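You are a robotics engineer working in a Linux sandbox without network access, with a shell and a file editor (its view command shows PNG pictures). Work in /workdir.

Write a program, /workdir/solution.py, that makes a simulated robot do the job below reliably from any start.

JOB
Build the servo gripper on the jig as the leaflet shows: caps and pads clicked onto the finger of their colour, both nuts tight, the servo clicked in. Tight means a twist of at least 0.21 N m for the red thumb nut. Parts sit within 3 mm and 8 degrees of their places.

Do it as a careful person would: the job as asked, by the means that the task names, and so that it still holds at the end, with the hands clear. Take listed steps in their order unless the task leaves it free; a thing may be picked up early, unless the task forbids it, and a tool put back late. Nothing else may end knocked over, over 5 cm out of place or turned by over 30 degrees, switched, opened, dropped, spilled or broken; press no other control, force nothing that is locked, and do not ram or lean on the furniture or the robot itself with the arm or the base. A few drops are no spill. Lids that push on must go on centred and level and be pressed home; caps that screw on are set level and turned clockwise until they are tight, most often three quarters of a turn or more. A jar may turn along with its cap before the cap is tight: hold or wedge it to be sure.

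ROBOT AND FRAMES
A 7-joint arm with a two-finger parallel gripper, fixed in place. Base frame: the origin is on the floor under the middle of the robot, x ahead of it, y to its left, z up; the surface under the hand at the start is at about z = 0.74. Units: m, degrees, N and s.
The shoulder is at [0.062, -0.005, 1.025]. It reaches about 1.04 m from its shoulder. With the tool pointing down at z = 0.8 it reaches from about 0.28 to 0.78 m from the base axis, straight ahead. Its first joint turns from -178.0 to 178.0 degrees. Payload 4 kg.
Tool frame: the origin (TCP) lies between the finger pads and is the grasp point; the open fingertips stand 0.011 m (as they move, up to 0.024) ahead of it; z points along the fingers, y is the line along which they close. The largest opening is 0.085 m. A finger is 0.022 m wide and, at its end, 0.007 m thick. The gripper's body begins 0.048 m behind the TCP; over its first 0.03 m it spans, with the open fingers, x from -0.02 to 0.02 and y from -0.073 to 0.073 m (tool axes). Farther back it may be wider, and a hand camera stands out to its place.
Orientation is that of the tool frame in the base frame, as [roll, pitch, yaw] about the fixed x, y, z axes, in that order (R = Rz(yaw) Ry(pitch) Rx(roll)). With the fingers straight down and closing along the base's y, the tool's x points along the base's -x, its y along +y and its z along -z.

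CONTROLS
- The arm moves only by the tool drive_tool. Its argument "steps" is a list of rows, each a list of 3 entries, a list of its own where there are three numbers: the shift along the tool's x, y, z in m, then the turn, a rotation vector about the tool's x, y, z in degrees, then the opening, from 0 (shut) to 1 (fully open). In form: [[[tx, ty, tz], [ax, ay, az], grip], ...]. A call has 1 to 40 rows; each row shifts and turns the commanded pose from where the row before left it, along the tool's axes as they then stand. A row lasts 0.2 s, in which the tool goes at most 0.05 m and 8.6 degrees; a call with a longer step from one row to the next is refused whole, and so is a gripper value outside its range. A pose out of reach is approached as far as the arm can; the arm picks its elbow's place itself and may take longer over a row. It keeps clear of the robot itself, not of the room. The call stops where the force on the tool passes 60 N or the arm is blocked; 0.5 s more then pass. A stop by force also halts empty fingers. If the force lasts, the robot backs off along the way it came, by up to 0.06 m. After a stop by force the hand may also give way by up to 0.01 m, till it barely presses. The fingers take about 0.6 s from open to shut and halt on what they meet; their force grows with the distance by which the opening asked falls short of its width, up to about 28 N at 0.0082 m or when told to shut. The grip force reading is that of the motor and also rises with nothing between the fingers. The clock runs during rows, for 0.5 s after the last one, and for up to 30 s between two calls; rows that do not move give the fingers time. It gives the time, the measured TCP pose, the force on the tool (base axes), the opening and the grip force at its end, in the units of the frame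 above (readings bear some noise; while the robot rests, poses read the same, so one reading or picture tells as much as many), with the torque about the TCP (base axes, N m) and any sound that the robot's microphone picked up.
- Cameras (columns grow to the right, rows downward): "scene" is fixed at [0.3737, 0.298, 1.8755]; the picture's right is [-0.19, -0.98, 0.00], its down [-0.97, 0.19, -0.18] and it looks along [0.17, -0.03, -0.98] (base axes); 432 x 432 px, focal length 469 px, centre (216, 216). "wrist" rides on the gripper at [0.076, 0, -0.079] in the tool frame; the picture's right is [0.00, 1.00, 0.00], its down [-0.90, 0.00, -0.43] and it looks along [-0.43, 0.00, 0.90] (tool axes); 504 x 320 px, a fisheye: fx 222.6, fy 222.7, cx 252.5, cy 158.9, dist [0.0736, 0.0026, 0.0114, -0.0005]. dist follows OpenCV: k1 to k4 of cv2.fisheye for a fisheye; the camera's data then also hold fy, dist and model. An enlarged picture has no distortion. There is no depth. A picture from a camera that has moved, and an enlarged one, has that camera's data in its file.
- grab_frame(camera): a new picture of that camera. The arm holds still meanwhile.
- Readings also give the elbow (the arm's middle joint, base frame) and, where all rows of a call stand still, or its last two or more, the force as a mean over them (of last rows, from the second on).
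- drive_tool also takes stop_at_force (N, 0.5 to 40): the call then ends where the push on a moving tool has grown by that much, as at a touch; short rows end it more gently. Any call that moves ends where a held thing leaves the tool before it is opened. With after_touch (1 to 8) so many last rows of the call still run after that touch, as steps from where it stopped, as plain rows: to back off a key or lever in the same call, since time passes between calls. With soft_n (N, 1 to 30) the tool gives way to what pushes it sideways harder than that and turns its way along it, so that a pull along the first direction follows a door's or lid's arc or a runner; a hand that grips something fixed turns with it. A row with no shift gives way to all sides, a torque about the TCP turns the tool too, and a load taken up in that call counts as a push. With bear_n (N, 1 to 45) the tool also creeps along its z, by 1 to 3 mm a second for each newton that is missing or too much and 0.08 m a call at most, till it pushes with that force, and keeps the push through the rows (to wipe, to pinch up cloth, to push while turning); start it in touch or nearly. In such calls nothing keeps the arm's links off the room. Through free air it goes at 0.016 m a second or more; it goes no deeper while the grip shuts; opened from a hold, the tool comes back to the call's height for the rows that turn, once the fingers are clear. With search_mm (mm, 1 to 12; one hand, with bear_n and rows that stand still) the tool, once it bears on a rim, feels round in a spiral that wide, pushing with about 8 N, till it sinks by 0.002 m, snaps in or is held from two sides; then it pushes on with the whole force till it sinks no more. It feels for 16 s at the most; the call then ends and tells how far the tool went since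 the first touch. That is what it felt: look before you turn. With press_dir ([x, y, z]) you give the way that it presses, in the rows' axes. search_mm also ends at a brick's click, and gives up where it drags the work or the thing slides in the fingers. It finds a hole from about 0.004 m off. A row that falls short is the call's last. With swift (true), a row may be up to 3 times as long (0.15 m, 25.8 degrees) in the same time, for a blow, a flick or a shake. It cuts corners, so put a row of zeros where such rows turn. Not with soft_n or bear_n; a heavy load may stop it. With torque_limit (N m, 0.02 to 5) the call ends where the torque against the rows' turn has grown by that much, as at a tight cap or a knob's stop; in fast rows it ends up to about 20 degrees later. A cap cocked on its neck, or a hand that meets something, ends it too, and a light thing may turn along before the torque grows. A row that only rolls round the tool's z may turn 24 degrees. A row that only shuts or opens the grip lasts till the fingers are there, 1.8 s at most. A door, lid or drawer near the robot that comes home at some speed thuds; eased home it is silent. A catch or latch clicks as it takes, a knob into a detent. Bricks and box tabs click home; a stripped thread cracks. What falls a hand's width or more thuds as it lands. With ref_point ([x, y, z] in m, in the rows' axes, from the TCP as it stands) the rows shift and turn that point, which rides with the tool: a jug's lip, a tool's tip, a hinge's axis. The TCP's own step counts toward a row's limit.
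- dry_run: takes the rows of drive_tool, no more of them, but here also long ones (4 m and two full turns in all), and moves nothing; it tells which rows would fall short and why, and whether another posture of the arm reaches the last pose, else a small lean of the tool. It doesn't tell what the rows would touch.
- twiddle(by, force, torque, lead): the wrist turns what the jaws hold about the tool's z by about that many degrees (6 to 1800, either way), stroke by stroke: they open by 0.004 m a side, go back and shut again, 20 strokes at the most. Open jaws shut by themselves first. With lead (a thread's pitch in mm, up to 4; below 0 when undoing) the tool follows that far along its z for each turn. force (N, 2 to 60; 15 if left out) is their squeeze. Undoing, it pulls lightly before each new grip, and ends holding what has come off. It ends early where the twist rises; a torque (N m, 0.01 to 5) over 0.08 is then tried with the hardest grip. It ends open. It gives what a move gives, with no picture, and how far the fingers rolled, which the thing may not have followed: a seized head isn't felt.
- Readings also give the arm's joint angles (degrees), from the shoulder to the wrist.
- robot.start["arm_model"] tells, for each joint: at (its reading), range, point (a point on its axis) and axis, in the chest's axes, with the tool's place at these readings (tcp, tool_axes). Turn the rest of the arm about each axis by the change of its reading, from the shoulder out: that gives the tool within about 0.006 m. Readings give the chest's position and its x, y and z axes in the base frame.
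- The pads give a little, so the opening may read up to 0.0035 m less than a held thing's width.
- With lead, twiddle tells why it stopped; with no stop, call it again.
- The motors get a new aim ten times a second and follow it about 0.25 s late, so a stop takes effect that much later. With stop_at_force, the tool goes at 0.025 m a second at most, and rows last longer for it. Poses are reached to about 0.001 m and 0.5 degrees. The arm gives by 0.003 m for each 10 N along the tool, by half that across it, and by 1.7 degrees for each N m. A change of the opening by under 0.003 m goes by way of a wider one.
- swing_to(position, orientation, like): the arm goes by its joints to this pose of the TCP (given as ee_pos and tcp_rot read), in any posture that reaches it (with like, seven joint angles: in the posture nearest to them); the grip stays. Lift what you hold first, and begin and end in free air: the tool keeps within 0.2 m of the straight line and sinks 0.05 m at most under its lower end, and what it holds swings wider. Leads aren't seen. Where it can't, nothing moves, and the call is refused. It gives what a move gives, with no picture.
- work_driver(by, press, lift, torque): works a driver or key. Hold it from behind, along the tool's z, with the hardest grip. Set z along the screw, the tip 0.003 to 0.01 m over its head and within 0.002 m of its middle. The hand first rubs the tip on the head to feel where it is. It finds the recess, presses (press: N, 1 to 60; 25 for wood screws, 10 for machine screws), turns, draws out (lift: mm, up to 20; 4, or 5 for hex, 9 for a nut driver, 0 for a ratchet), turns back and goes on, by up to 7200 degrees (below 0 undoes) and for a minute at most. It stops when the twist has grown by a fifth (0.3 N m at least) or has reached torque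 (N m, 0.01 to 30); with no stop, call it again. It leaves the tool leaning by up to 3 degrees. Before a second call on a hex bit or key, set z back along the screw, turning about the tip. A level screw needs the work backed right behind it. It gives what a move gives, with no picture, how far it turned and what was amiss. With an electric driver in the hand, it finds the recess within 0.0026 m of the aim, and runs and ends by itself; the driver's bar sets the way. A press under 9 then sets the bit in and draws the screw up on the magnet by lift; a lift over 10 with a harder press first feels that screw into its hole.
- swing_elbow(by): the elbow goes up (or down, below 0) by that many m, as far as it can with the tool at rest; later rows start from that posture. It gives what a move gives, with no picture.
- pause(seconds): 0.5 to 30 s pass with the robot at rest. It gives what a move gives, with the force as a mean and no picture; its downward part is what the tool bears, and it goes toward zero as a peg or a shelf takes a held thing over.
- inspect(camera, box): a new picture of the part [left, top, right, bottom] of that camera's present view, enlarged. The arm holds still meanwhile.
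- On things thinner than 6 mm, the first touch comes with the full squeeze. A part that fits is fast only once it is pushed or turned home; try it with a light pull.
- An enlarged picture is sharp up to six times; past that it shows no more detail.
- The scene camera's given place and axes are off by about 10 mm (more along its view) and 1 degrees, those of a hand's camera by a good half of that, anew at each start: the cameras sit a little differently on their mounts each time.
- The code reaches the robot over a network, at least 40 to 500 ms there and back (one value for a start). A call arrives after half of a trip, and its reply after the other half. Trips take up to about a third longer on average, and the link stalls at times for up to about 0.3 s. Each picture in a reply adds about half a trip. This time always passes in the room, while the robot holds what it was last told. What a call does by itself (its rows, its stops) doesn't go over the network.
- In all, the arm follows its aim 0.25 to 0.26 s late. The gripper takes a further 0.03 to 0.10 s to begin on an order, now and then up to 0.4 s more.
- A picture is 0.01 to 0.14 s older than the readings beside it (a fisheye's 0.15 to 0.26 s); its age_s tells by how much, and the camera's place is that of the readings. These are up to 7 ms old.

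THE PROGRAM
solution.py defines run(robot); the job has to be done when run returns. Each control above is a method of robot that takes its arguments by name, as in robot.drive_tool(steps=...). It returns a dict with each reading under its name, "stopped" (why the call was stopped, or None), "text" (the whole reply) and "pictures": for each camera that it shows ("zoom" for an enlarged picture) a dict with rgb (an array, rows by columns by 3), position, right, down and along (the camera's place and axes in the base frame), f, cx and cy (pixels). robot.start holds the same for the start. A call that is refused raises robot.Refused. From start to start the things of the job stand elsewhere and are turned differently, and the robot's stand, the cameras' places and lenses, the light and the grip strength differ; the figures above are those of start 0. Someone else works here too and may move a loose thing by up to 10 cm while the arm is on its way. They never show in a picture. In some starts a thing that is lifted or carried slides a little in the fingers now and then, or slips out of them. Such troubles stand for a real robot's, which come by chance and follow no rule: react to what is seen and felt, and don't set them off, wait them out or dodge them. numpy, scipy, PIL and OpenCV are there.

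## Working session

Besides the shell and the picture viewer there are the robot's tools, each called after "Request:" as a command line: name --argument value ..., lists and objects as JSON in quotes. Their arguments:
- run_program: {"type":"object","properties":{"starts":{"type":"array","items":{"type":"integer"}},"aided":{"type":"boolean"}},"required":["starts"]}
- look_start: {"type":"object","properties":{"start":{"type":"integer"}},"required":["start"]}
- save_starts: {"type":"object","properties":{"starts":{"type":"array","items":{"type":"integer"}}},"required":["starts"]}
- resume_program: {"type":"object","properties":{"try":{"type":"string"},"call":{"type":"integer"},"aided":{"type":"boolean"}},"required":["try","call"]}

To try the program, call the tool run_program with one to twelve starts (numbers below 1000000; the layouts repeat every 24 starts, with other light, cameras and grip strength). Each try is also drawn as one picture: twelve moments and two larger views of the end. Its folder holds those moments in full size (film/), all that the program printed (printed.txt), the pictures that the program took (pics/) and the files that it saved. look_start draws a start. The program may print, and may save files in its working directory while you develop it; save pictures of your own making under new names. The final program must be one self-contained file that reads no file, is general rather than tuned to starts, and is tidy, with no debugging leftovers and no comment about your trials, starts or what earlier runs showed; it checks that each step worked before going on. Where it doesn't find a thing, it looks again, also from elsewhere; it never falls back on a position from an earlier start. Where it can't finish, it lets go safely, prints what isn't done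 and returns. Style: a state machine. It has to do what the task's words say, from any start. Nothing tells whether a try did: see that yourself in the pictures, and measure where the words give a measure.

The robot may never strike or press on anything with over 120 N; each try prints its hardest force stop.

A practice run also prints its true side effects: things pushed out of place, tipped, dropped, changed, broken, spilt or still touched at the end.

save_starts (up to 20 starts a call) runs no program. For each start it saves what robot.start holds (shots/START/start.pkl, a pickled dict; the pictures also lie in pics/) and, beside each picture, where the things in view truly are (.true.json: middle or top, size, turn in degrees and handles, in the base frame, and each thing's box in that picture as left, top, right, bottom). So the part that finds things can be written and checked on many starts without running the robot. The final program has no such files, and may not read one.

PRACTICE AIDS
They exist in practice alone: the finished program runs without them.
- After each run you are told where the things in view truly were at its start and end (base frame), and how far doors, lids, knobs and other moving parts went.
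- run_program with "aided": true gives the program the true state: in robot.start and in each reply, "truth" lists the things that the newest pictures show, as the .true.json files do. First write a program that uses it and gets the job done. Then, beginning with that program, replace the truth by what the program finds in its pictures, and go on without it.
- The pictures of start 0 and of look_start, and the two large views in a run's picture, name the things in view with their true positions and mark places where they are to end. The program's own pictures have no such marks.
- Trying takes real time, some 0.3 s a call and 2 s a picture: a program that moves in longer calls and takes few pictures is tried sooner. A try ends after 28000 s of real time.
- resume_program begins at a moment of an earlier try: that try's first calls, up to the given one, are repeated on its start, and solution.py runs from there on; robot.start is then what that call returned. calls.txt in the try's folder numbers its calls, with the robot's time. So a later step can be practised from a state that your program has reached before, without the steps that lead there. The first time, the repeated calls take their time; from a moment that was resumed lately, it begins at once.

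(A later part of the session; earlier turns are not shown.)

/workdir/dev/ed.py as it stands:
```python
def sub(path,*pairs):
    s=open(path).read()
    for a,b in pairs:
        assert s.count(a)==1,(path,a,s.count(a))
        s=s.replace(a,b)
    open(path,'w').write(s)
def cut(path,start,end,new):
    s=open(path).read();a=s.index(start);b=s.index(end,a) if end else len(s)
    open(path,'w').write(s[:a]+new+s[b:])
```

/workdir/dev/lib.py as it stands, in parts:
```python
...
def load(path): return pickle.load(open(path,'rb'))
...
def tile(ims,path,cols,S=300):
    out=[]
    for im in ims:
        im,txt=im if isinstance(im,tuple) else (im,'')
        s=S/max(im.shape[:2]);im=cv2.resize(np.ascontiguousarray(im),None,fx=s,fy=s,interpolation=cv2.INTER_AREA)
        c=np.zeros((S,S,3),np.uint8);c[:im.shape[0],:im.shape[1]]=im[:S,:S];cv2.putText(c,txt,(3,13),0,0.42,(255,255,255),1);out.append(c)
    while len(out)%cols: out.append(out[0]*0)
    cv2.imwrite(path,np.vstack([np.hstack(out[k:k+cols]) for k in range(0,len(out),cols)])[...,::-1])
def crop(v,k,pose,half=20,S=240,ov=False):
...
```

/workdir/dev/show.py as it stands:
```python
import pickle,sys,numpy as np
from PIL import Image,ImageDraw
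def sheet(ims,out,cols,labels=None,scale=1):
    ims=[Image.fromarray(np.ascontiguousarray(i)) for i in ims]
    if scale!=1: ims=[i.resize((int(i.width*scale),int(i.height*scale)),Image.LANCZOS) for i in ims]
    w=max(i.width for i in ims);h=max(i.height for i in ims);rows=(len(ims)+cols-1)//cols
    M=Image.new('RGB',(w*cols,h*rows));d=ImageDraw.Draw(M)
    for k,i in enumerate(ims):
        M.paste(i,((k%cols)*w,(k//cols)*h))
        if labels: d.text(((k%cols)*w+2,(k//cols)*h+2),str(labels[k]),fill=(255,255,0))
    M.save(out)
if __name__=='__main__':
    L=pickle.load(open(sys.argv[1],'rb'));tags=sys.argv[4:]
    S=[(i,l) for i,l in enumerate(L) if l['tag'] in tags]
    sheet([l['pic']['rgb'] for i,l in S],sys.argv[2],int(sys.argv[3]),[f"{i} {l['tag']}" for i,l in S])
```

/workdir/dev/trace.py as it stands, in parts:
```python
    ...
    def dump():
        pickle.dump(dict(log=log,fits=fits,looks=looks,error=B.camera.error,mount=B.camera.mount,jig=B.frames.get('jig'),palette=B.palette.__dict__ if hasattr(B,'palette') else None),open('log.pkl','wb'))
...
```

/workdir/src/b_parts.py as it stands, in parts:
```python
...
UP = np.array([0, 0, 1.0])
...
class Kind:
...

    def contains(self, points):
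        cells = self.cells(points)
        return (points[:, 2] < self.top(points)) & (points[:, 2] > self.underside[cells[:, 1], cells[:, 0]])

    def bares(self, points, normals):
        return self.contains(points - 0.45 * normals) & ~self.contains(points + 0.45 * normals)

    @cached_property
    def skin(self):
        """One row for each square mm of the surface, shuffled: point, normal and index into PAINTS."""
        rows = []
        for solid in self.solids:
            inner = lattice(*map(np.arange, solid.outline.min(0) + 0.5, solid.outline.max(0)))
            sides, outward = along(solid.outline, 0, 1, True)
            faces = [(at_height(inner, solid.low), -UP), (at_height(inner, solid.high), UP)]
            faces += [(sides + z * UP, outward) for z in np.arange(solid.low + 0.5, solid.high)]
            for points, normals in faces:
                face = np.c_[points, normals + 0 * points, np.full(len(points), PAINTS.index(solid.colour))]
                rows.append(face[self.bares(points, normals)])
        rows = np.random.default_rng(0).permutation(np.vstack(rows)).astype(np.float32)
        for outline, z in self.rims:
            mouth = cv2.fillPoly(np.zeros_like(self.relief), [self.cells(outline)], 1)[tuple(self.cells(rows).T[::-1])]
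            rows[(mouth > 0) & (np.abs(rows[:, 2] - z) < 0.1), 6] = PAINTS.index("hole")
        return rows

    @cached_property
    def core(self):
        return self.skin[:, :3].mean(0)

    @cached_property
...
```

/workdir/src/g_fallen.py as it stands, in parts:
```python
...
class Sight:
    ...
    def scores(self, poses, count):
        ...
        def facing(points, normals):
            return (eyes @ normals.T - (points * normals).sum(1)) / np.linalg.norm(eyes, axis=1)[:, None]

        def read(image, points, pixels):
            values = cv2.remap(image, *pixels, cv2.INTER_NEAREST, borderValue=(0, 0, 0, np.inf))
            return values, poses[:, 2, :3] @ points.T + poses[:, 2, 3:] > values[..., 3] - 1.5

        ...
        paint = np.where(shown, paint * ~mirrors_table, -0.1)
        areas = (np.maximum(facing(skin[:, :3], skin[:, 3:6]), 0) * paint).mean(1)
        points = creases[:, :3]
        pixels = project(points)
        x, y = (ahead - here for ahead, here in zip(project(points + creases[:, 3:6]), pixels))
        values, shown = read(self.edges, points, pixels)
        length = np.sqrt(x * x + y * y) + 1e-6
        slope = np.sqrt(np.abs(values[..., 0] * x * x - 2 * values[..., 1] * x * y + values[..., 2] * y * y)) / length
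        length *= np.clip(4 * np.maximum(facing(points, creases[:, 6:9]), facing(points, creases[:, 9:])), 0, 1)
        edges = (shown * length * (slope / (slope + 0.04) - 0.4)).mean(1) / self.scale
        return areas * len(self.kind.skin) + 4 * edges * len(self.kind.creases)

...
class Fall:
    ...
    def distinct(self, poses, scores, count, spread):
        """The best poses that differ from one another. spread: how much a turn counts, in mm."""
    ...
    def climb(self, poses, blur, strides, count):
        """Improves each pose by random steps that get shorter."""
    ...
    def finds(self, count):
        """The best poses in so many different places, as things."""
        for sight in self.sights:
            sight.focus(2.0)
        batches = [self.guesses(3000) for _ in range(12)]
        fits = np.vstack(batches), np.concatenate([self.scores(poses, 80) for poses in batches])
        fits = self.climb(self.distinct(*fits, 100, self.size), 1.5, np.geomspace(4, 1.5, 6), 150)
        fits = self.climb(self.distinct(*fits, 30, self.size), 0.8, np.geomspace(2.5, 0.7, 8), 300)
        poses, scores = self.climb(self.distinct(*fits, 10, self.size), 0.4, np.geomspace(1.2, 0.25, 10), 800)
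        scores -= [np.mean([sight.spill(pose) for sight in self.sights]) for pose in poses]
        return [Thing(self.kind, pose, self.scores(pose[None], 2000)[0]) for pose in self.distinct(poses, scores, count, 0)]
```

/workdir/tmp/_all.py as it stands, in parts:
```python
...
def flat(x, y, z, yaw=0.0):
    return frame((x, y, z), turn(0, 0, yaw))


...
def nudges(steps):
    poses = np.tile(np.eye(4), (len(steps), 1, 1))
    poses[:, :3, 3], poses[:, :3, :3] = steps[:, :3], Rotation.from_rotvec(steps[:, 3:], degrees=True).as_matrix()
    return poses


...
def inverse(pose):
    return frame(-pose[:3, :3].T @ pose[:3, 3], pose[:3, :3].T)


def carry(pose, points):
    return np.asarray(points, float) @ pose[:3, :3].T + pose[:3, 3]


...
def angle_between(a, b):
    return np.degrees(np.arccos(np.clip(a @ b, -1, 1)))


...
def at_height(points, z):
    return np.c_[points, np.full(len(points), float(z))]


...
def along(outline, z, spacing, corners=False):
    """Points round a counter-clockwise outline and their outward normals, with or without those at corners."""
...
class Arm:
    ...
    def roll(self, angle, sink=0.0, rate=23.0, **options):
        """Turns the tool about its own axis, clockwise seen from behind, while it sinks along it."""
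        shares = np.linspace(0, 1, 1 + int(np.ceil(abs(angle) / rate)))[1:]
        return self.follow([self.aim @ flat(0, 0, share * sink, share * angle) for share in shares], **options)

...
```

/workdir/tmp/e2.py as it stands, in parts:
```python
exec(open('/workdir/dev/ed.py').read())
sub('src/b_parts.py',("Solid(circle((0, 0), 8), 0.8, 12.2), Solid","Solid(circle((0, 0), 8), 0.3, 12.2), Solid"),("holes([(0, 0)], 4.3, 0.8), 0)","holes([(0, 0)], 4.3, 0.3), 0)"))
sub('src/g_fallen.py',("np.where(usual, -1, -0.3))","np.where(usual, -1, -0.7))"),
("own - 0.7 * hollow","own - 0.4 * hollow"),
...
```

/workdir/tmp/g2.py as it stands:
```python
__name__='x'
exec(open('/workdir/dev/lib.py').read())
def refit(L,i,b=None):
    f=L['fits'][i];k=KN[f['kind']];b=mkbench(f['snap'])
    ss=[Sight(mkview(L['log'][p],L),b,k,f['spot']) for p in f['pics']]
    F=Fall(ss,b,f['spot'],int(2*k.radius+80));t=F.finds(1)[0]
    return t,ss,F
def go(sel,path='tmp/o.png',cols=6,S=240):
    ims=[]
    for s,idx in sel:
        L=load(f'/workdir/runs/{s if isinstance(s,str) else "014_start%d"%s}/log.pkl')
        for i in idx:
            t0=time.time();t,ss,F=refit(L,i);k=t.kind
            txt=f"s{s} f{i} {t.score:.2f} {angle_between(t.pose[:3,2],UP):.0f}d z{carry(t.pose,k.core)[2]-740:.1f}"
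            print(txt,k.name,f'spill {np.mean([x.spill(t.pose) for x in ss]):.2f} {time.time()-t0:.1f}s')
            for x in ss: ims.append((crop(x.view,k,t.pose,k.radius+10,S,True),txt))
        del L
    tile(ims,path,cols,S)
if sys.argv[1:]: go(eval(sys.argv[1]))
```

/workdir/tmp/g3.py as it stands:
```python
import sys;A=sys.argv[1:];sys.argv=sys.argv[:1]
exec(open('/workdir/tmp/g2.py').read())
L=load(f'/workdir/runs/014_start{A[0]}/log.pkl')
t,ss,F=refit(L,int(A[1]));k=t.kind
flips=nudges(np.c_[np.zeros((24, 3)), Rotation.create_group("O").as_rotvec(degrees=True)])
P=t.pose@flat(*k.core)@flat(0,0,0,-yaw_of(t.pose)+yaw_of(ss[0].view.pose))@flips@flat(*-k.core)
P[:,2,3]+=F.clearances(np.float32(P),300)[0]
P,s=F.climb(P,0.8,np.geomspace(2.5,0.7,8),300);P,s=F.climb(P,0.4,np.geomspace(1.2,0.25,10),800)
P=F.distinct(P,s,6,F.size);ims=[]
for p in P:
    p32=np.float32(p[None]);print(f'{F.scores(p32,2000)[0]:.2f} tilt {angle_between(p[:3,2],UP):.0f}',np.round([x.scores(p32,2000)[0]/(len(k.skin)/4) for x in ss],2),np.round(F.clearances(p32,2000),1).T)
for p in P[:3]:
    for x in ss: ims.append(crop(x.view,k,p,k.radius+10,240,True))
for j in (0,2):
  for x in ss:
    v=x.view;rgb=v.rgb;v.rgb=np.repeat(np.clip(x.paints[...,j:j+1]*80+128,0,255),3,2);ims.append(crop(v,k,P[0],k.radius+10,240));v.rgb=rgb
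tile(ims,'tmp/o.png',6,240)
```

View /workdir/tmp/o2.png

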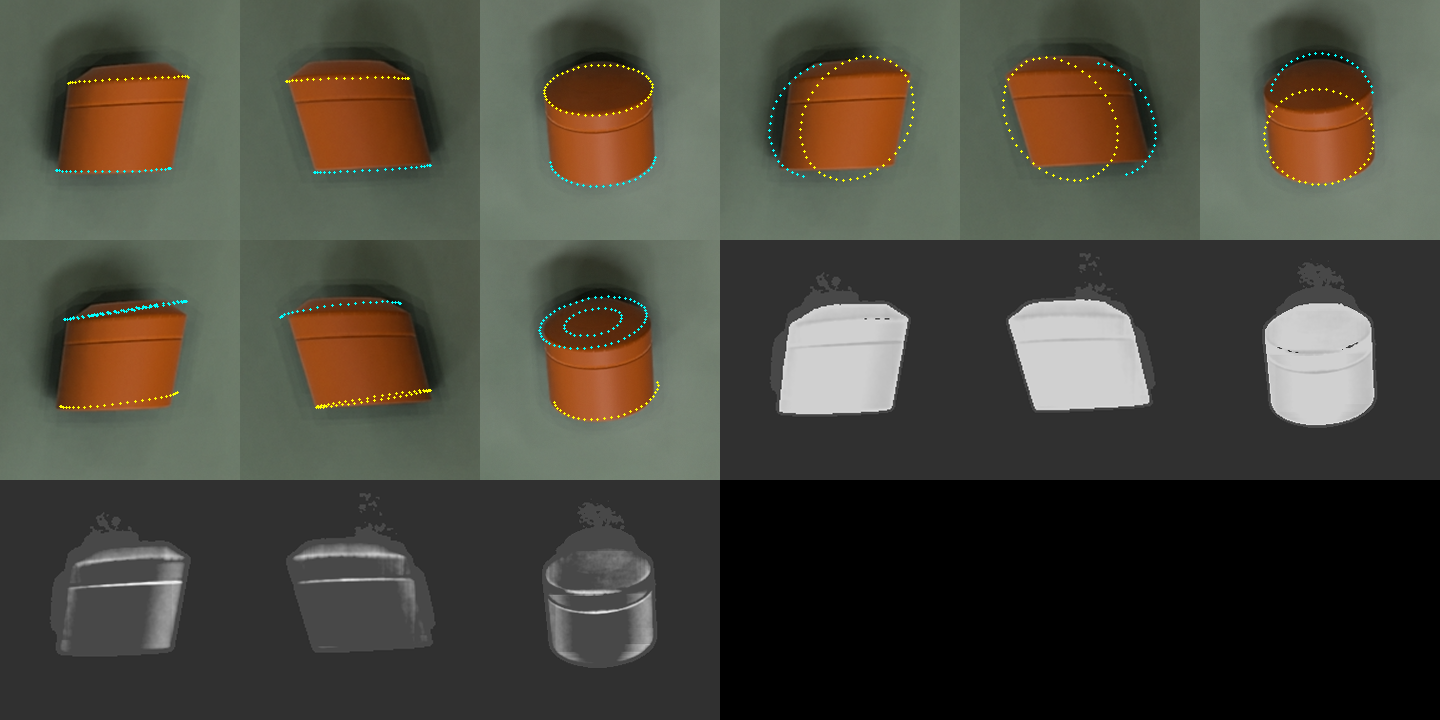

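```bash
cd /workdir && cat > tmp/e3.py <<'E'
exec(open('/workdir/dev/ed.py').read())
cut('src/b_parts.py','''    @cached_property
    def creases''','''        for outline, z in self.rims:
            points, outward''','''    @cached_property
    def creases(self):
        """One row for each piece of an edge, shuffled: its middle, its extent and the normals of both faces."""
        rows = []
        for solid in (solid for solid in self.solids if solid.sharp):
            for z, face in ((solid.low, -UP), (solid.high, UP)):
                points, outward = along(solid.outline, z, 1, True)
                other = np.where(self.bares(points - 0.5 * outward, face)[:, None], face, outward)
                rows.append(np.c_[points, np.cross(UP, outward), outward, other][self.bares(points - face, outward)])
            if solid.outline is not self.outline or self.period == 0 or len(solid.outline) == 4:
                sides = np.cross(at_height(np.roll(solid.outline, -1, 0) - solid.outline, 0), UP)
                sides /= np.linalg.norm(sides, axis=1)[:, None]
                rows += [np.c_[at_height(solid.outline, z), 3 * UP + 0 * sides, sides, np.roll(sides, 1, 0)]
                         for z in np.arange(solid.low + 1.5, solid.high, 3)]
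''')
sub('src/g_fallen.py',('''        length *= np.clip(4 * np.maximum(facing(points, creases[:, 6:9]), facing(points, creases[:, 9:])), 0, 1)
''','''        first, second = facing(points, creases[:, 6:9]), facing(points, creases[:, 9:])
        rounded = (creases[:, 5] > 0) & ((creases[:, 6:9] * creases[:, 9:]).sum(1) > 0.8)
        length *= np.where(rounded, first * second < 0, np.clip(4 * np.maximum(first, second), 0, 1))
'''))
E
python3 tmp/e3.py; python3 tmp/g3.py 1 40 | head -3; python3 tmp/g3.py 2 21 | head -3;  python3 tmp/g3.py 1 29 | head -3; python3 tmp/g2.py "((1,(19,20,21,23,24,25)),(2,(7,8)),(9,(7,8,9,10)))"
```

```text
1.11 tilt 90 [1.01 1.04 1.3 ] [[ 0.5 -0.5  1. ]]
0.99 tilt 90 [0.91 0.92 1.16] [[ 0.4 -0.4  1. ]]
0.95 tilt 1 [0.93 0.82 1.13] [[-0.5  0.5  1. ]]
0.98 tilt 90 [0.89 0.87 1.2 ] [[ 0.7 -0.7  1. ]]
0.92 tilt 90 [0.75 0.91 1.1 ] [[-0.  0.  1.]]
0.88 tilt 0 [0.7  0.83 1.14] [[-0.9  0.9  1. ]]
1.22 tilt 0 [1.26 1.19 1.21] [[ 0.5 -0.5  1. ]]
0.90 tilt 90 [1.02 0.94 0.85] [[ 1.2 -1.2  1. ]]
0.92 tilt 90 [1.1  0.9  0.89] [[ 1.5 -1.5  1. ]]
s1 f19 0.73 0d z37.9 orange pad spill 0.00 11.0s
s1 f20 1.27 90d z13.8 orange pad spill 0.00 10.6s
s1 f21 1.66 180d z10.2 orange pad spill 0.00 9.4s
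s1 f23 1.22 90d z13.9 orange pad spill 0.00 8.9s
s1 f24 1.30 0d z9.9 orange pad spill 0.00 7.5s
s1 f25 1.64 90d z7.9 orange pad spill 0.00 9.4s
s2 f7 1.48 180d z10.1 green pad spill 0.00 10.0s
s2 f8 0.99 90d z14.0 green pad spill 0.00 9.1s
s9 f7 1.46 90d z7.8 green pad spill 0.00 7.5s
s9 f8 1.04 0d z10.3 green pad spill 0.00 8.1s
s9 f9 1.07 90d z13.9 green pad spill 0.00 7.9s
s9 f10 1.14 0d z10.0 green pad spill 0.00 8.3s
```

View /workdir/tmp/o.png

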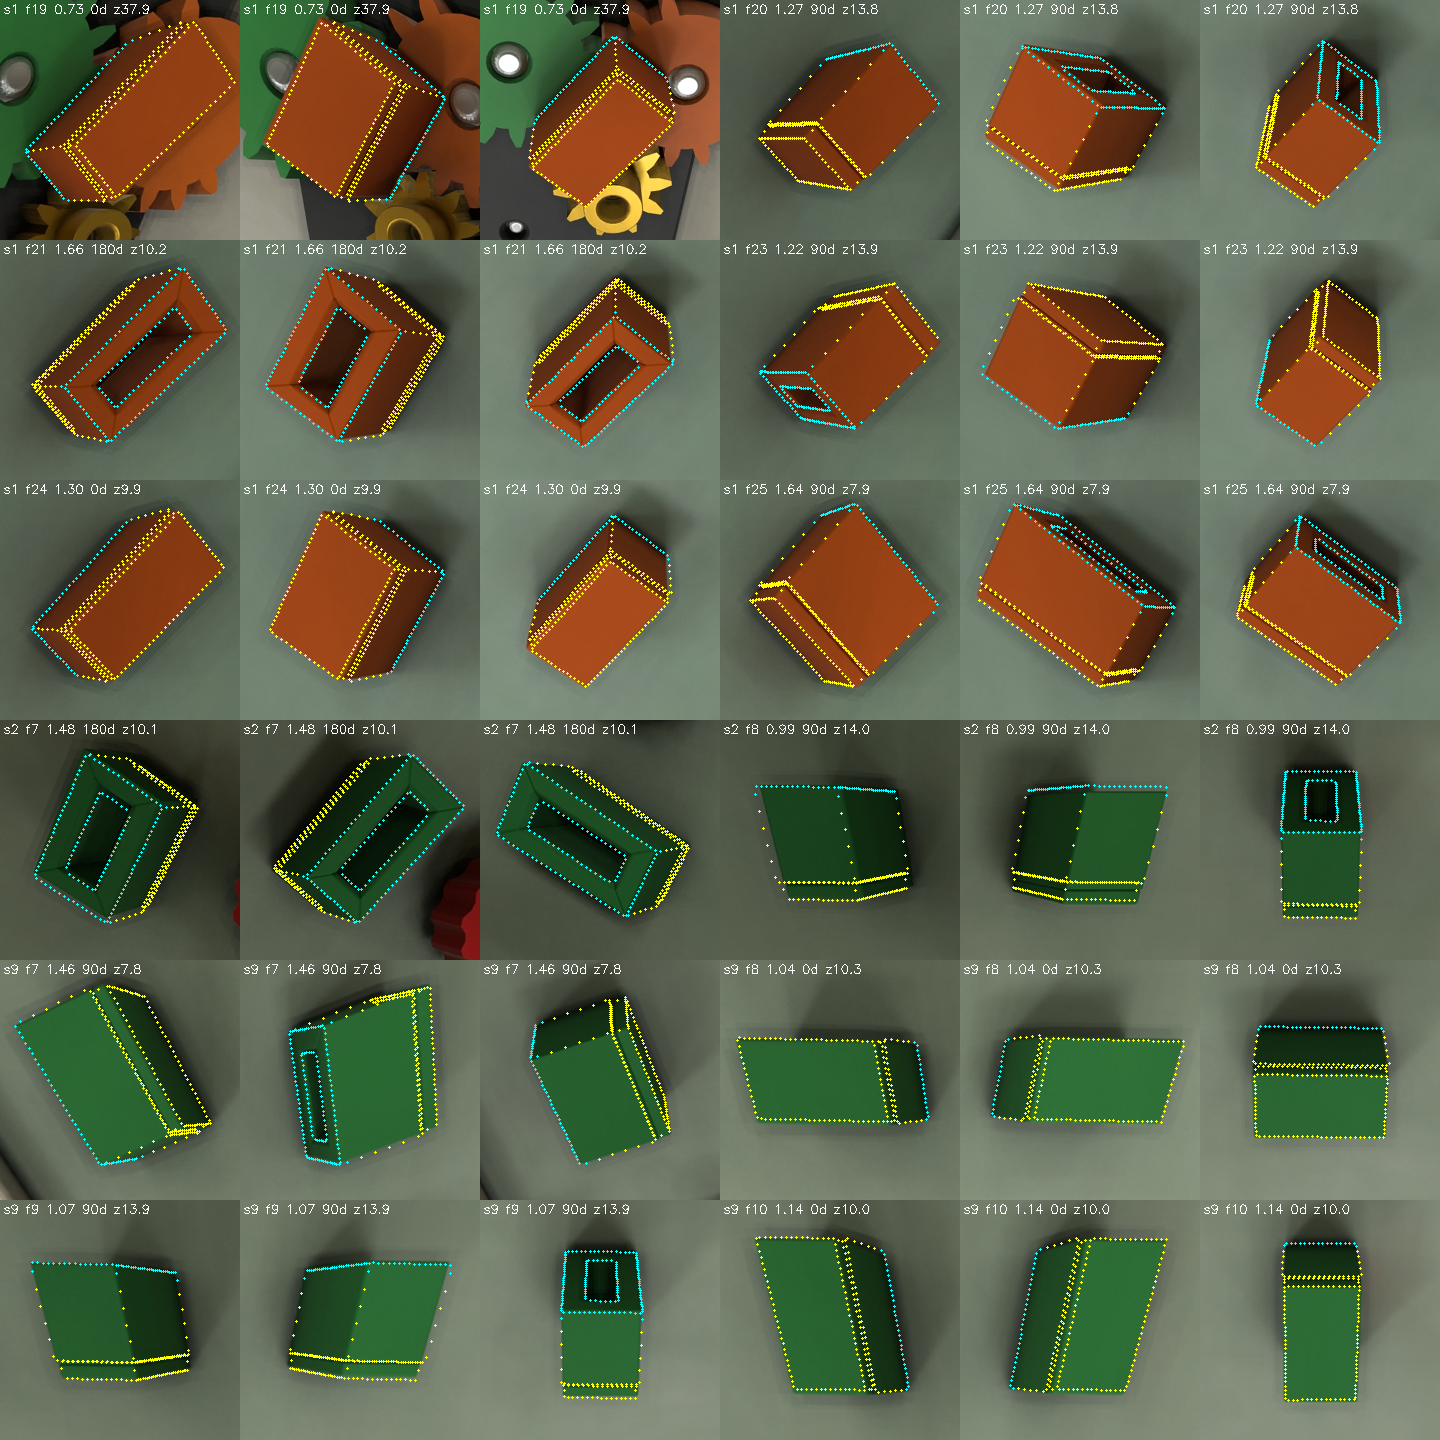

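```bash
cd /workdir && python3 - <<'E'
exec(open('/workdir/dev/ed.py').read())
sub('src/b_parts.py',("if solid.outline is not self.outline or self.period == 0 or len(solid.outline) == 4:","if cv2.isContourConvex(np.float32(solid.outline)):"))
E
cat > tmp/g4.py <<'E'
import os;os.environ['OMP_NUM_THREADS']=os.environ['OPENBLAS_NUM_THREADS']='1'
import sys;A=sys.argv[1:];sys.argv=sys.argv[:1]
exec(open('/workdir/tmp/g2.py').read());cv2.setNumThreads(1)
import collections
for s in A:
    L=load(f'/workdir/runs/014_start{s}/log.pkl');n=collections.Counter();out=[];last=None
    for i,f in enumerate(L['fits']):
        n[f['kind']]+=1
        if ('cap' in f['kind'] or 'pad' in f['kind']) and n[f['kind']] not in (1,2,3,11): continue
        if f['kind'] in ('spacer','link','palm') and n[f['kind']]>4 and n[f['kind']]%3: continue
        t0=time.time();t,ss,F=refit(L,i);k=t.kind
        txt=f"s{s} f{i} {t.score:.2f} {angle_between(t.pose[:3,2],UP):.0f}d z{carry(t.pose,k.core)[2]-740:.0f} {k.name[-6:]}"
        out.append(dict(i=i,pose=t.pose,score=t.score,im=crop(ss[1].view,k,t.pose,k.radius+10,200,True),txt=txt,t=time.time()-t0))
    pickle.dump(out,open(f'/workdir/tmp/refit{s}.pkl','wb'));del L
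E
(python3 tmp/g4.py 1 5 7 9 > tmp/a.log 2>&1 &  python3 tmp/g4.py 2 8 10 11 > tmp/b.log 2>&1; wait); cat tmp/a.log tmp/b.log
```

```text
Still running in the background as job /tmp/bash_jobs.1000/2920550cda73 (pid 4251).
```

```bash
cd /workdir && cat tmp/a.log tmp/b.log; cat > tmp/g5.py <<'E'
__name__='x'
exec(open('/workdir/dev/lib.py').read())
R=[r for s in (1,2,5,7,8,9,10,11) for r in load(f'/workdir/tmp/refit{s}.pkl')]
print(len(R),np.max([r['t'] for r in R]))
for n in range(0,len(R),72): tile([(r['im'],r['txt'].replace(' ',' ')) for r in R[n:n+72]],f'tmp/o{n//72}.png',9,190)
E
python3 tmp/g5.py
```

```text
198 14.500004053115845
```

View /workdir/tmp/o0.png

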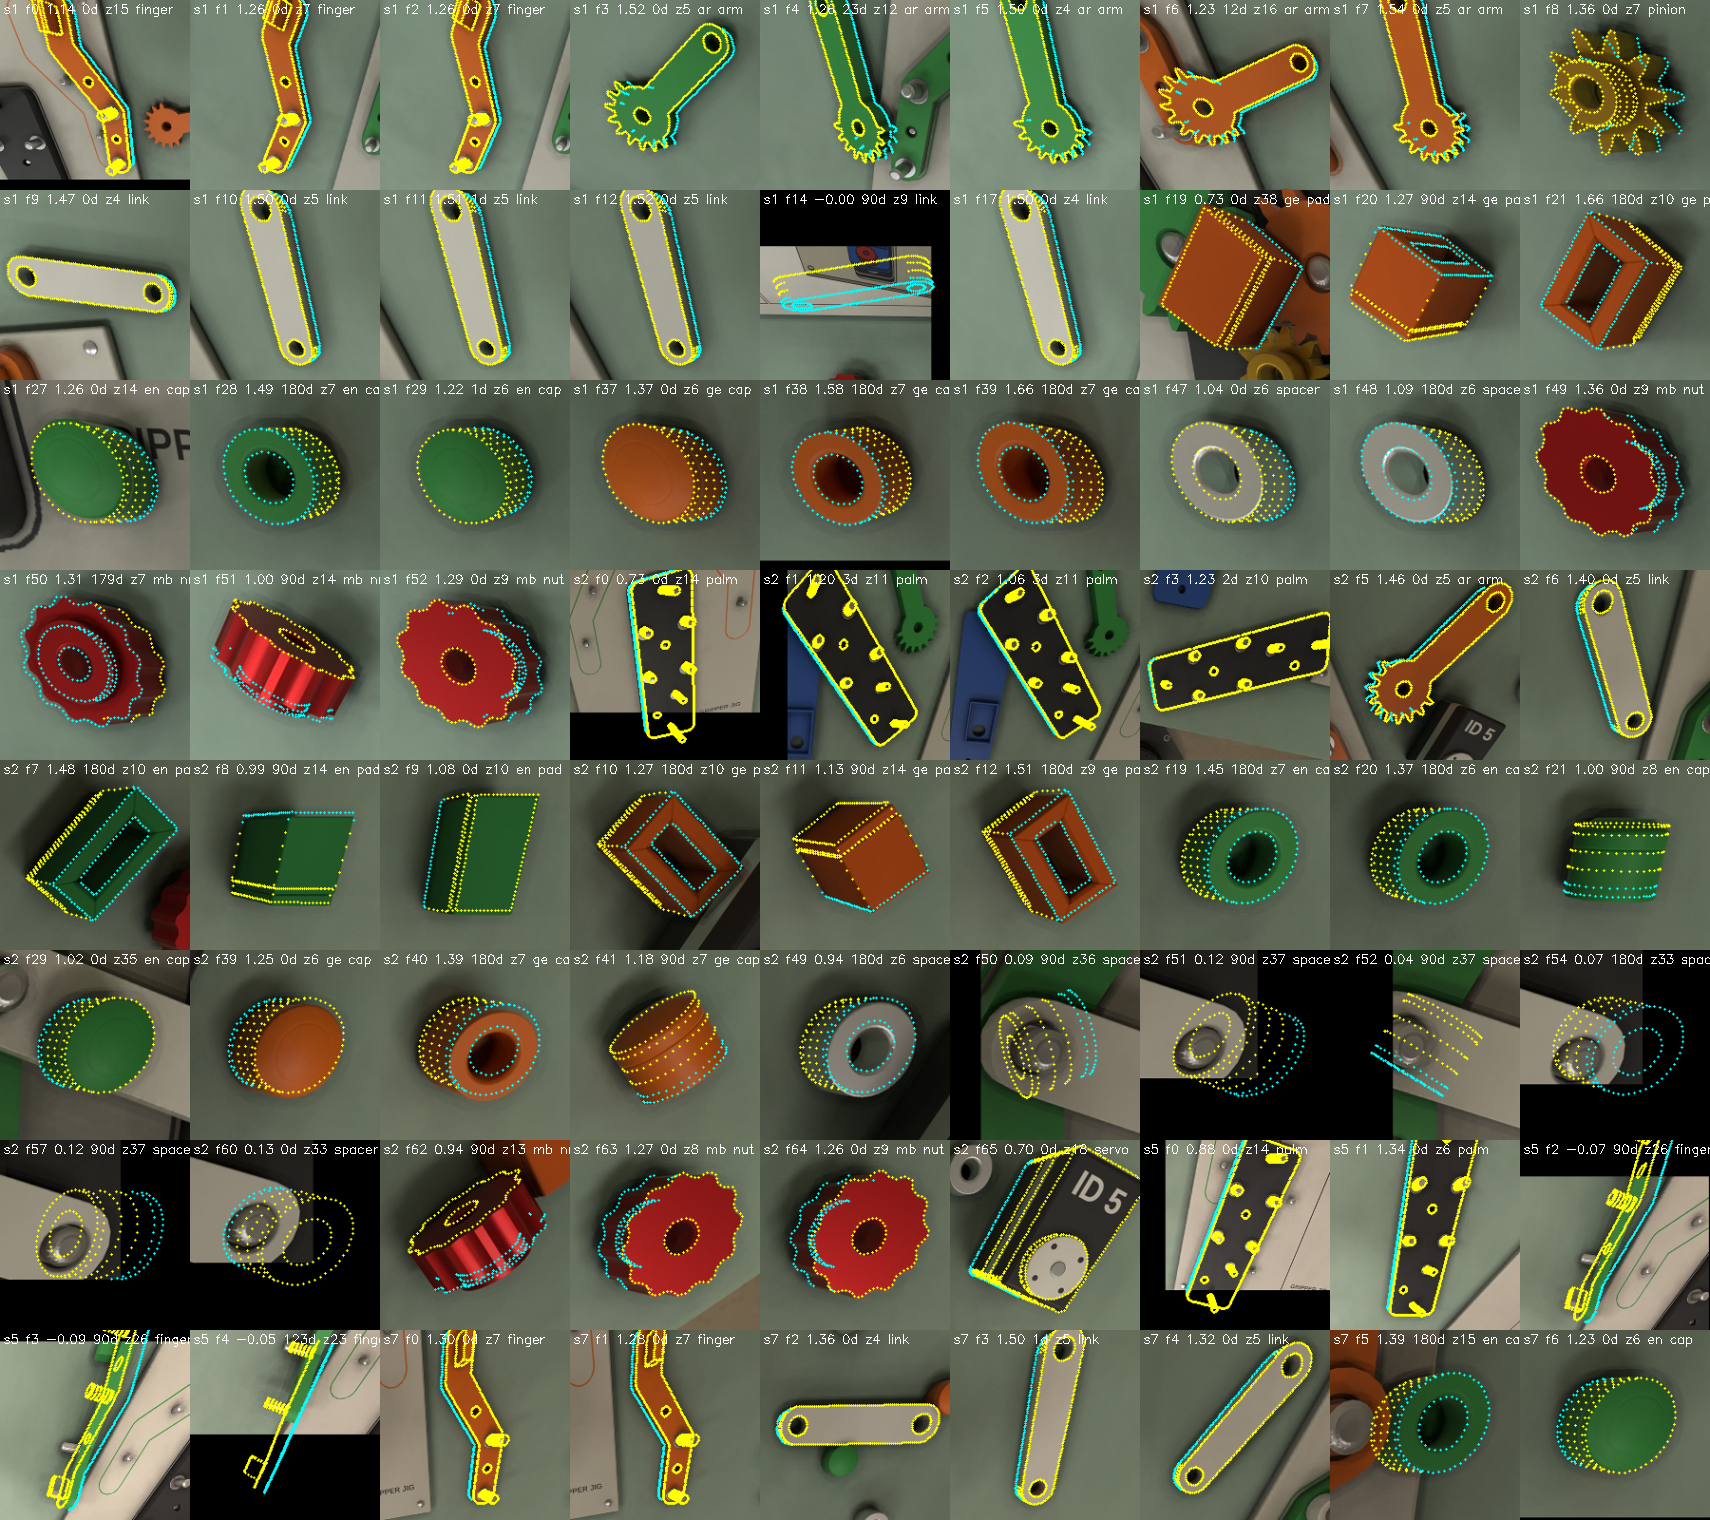

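View /workdir/tmp/o1.png

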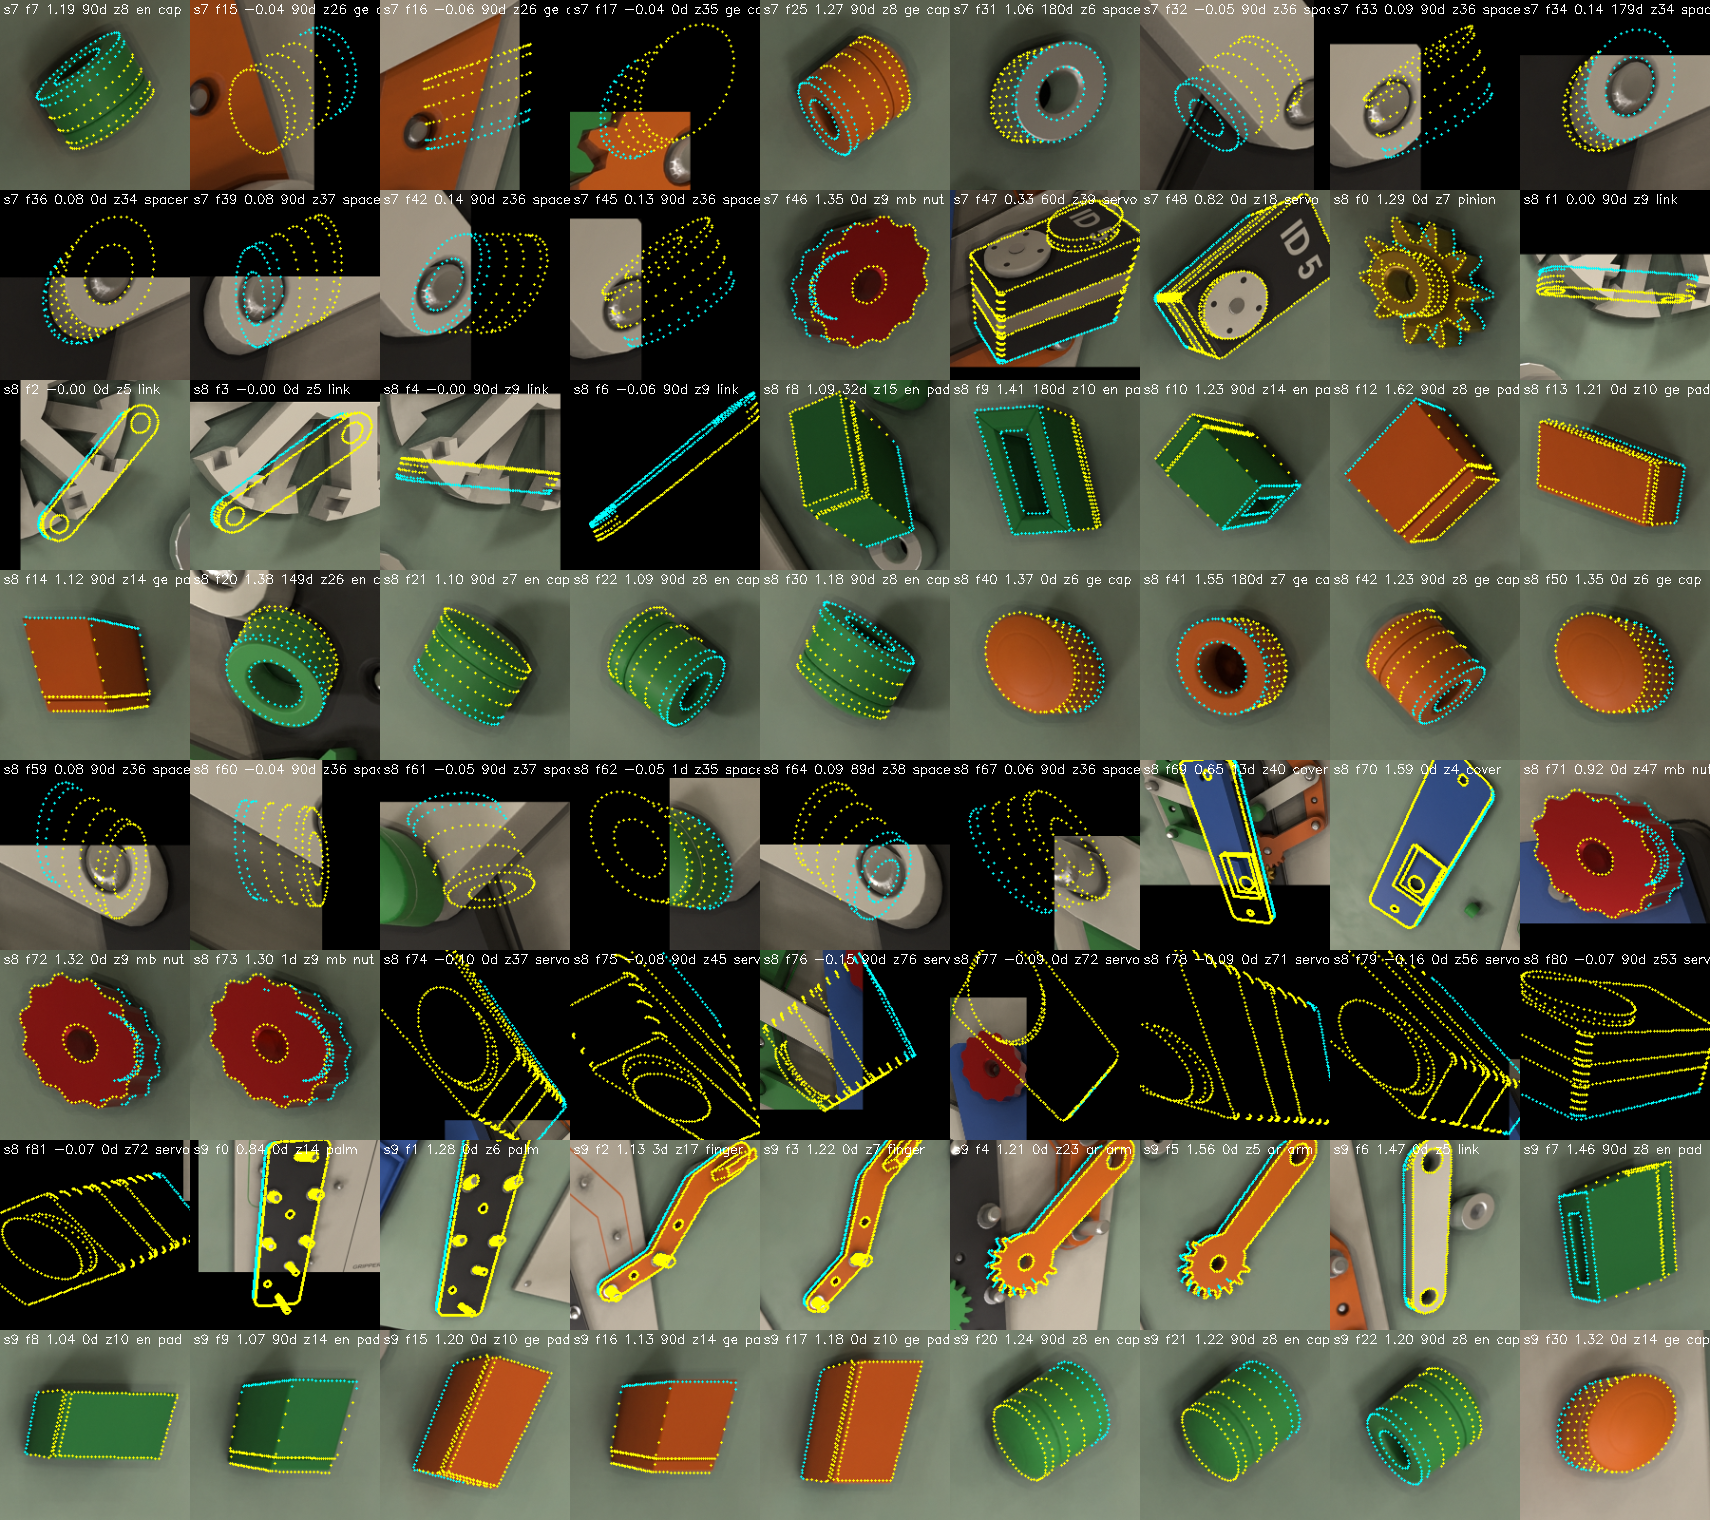

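View /workdir/tmp/o2.png

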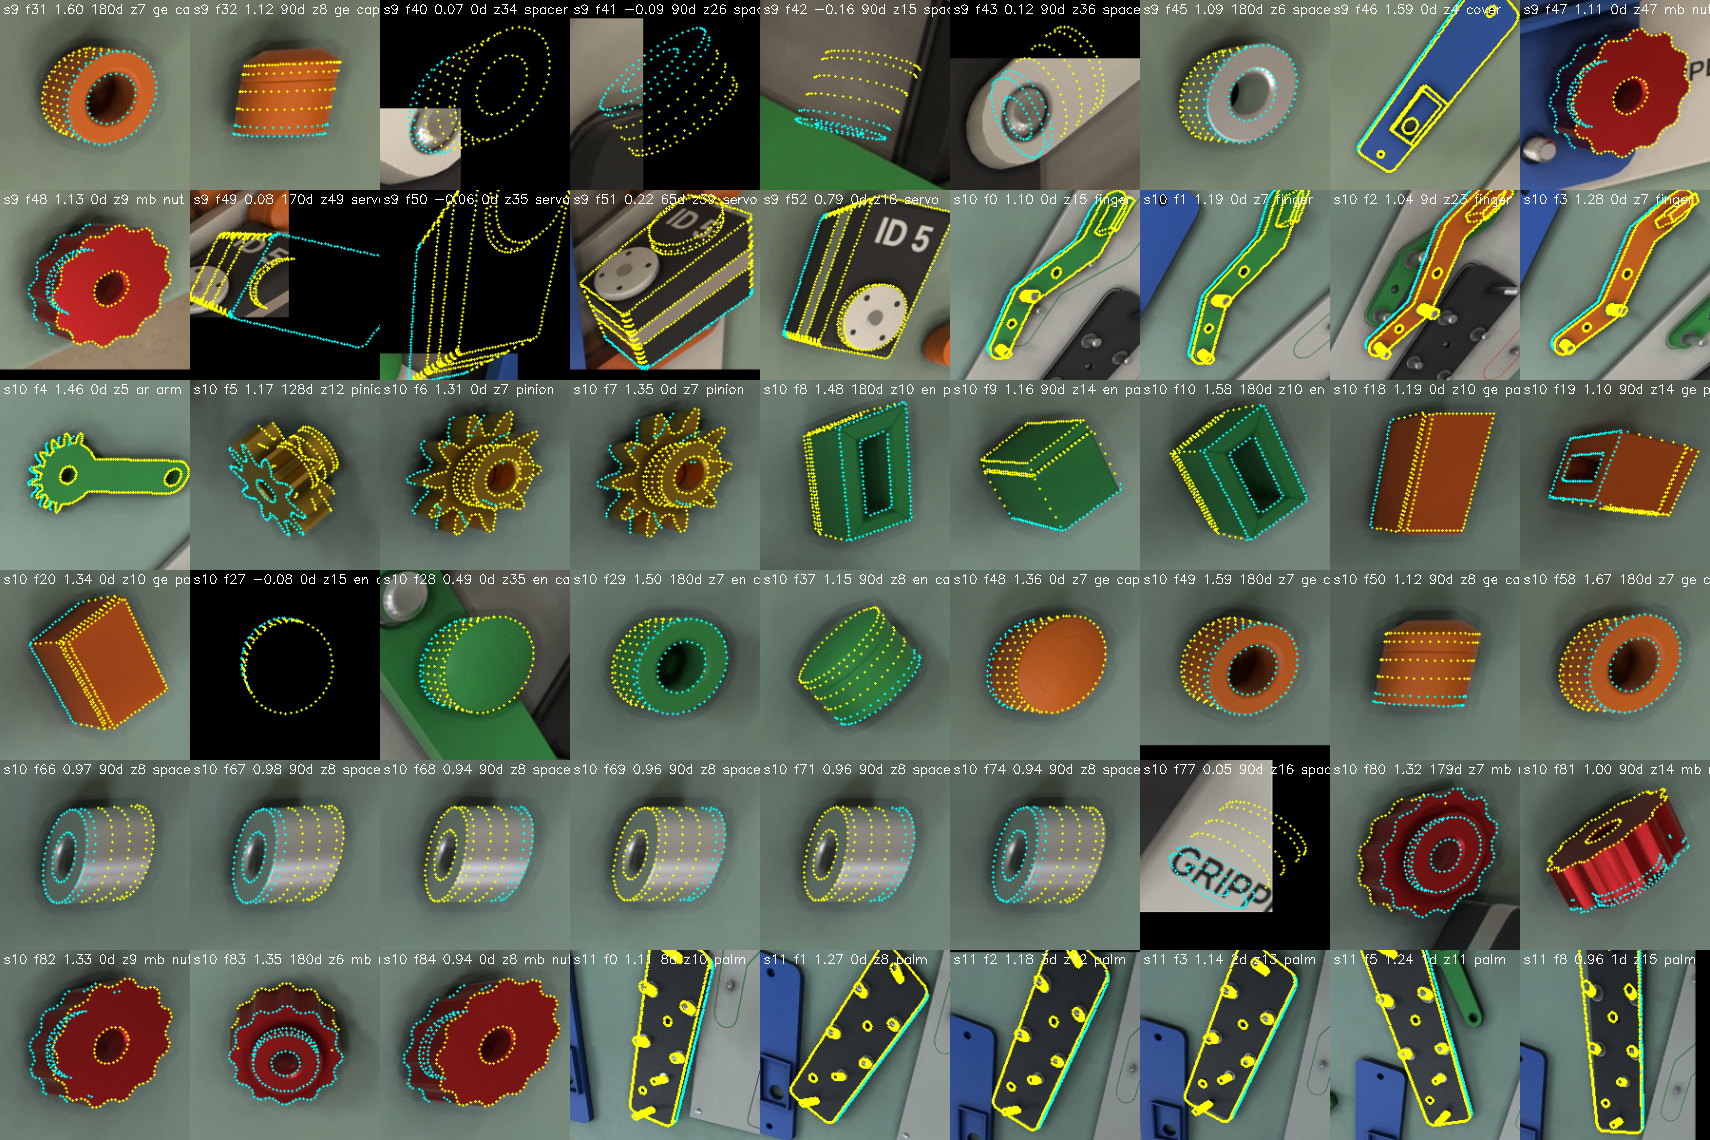

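```bash
cd /workdir && cat > tmp/e4.py <<'E'
exec(open('/workdir/dev/ed.py').read())
sub('src/g_fallen.py',('''        fits = self.climb(self.distinct(*fits, 30, self.size), 0.8, np.geomspace(2.5, 0.7, 8), 300)
''','''        fits = self.climb(self.distinct(*fits, 30, self.size), 0.8, np.geomspace(2.5, 0.7, 8), 300)
        middle = flat(*self.kind.middle[:2], self.kind.solids[0].high / 2 if self.size > 35 else self.kind.core[2])
        flips = middle @ nudges(np.c_[np.zeros((3, 3)), 180 * np.eye(3)]) @ inverse(middle)
        poses = self.distinct(*fits, 10, self.size)
        fits = self.climb(np.vstack([poses, *(poses[:3, None] @ flips)]), 0.8, np.geomspace(2.5, 0.7, 8), 500)
'''))
E
python3 tmp/e4.py; python3 tmp/g2.py "((7,(47,)),(9,(51,)),(2,(1,3)),(11,(0,8)),(5,(2,3)))"; grep -n -E "FORCED|suspects|fallen_pose|settle|^==|^  [a-z]" runs/014_start5/detail.txt | sed -n '28,60p' | tr '\n' ';' | cut -c1-1500
```

```text
s7 f47 0.51 58d z40.3 servo spill 0.04 9.6s
s9 f51 0.36 66d z39.6 servo spill 0.05 9.5s
s2 f1 1.18 2d z12.4 palm spill 0.06 8.4s
s2 f3 1.23 2d z10.2 palm spill 0.04 8.1s
s11 f0 1.11 7d z10.3 palm spill 0.07 9.1s
s11 f8 1.01 4d z12.9 palm spill 0.08 9.5s
s5 f2 -0.08 90d z26.4 green finger spill 0.03 8.9s
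s5 f3 -0.10 90d z26.7 green finger spill 0.02 10.9s
98:  align;101:  insert;109:  release;113:  check;116:== 1 green finger call 106 clock 203.3 real 369 q [ 45.  40. -11.  93.   9.  48. -14.];117:  choose;118:  approach;121:    settle pic24 share 0.86 score 0.88 at -392.82 -110.91 moved 2.4;122:  pick builds=True cost 2.7 lean 0 twist 112 open 30 hold [10. 64.];129:  carry_over;132:    FORCED DROP at -103 62 20 tilt 0;133:  lost;137:  look_round;139:    suspects pic25 ['-128 4 -0'];140:  choose;141:  examine;148:    fallen_pose pic28 fit2 green finger score -0.01 tilt 5 at -130 53 12 spot -128 4 -0;149:  choose;150:  search;152:  look_round;154:    suspects pic29 ['-124 5 -0'];155:  choose;156:  examine;157:  choose;158:  search;160:  look_round;162:    suspects pic30 ['-130 18 -0'];163:  choose;164:  examine;165:  choose;166:  search;168:  look_round;170:    suspects pic31 ['-125 23 -0'];
```

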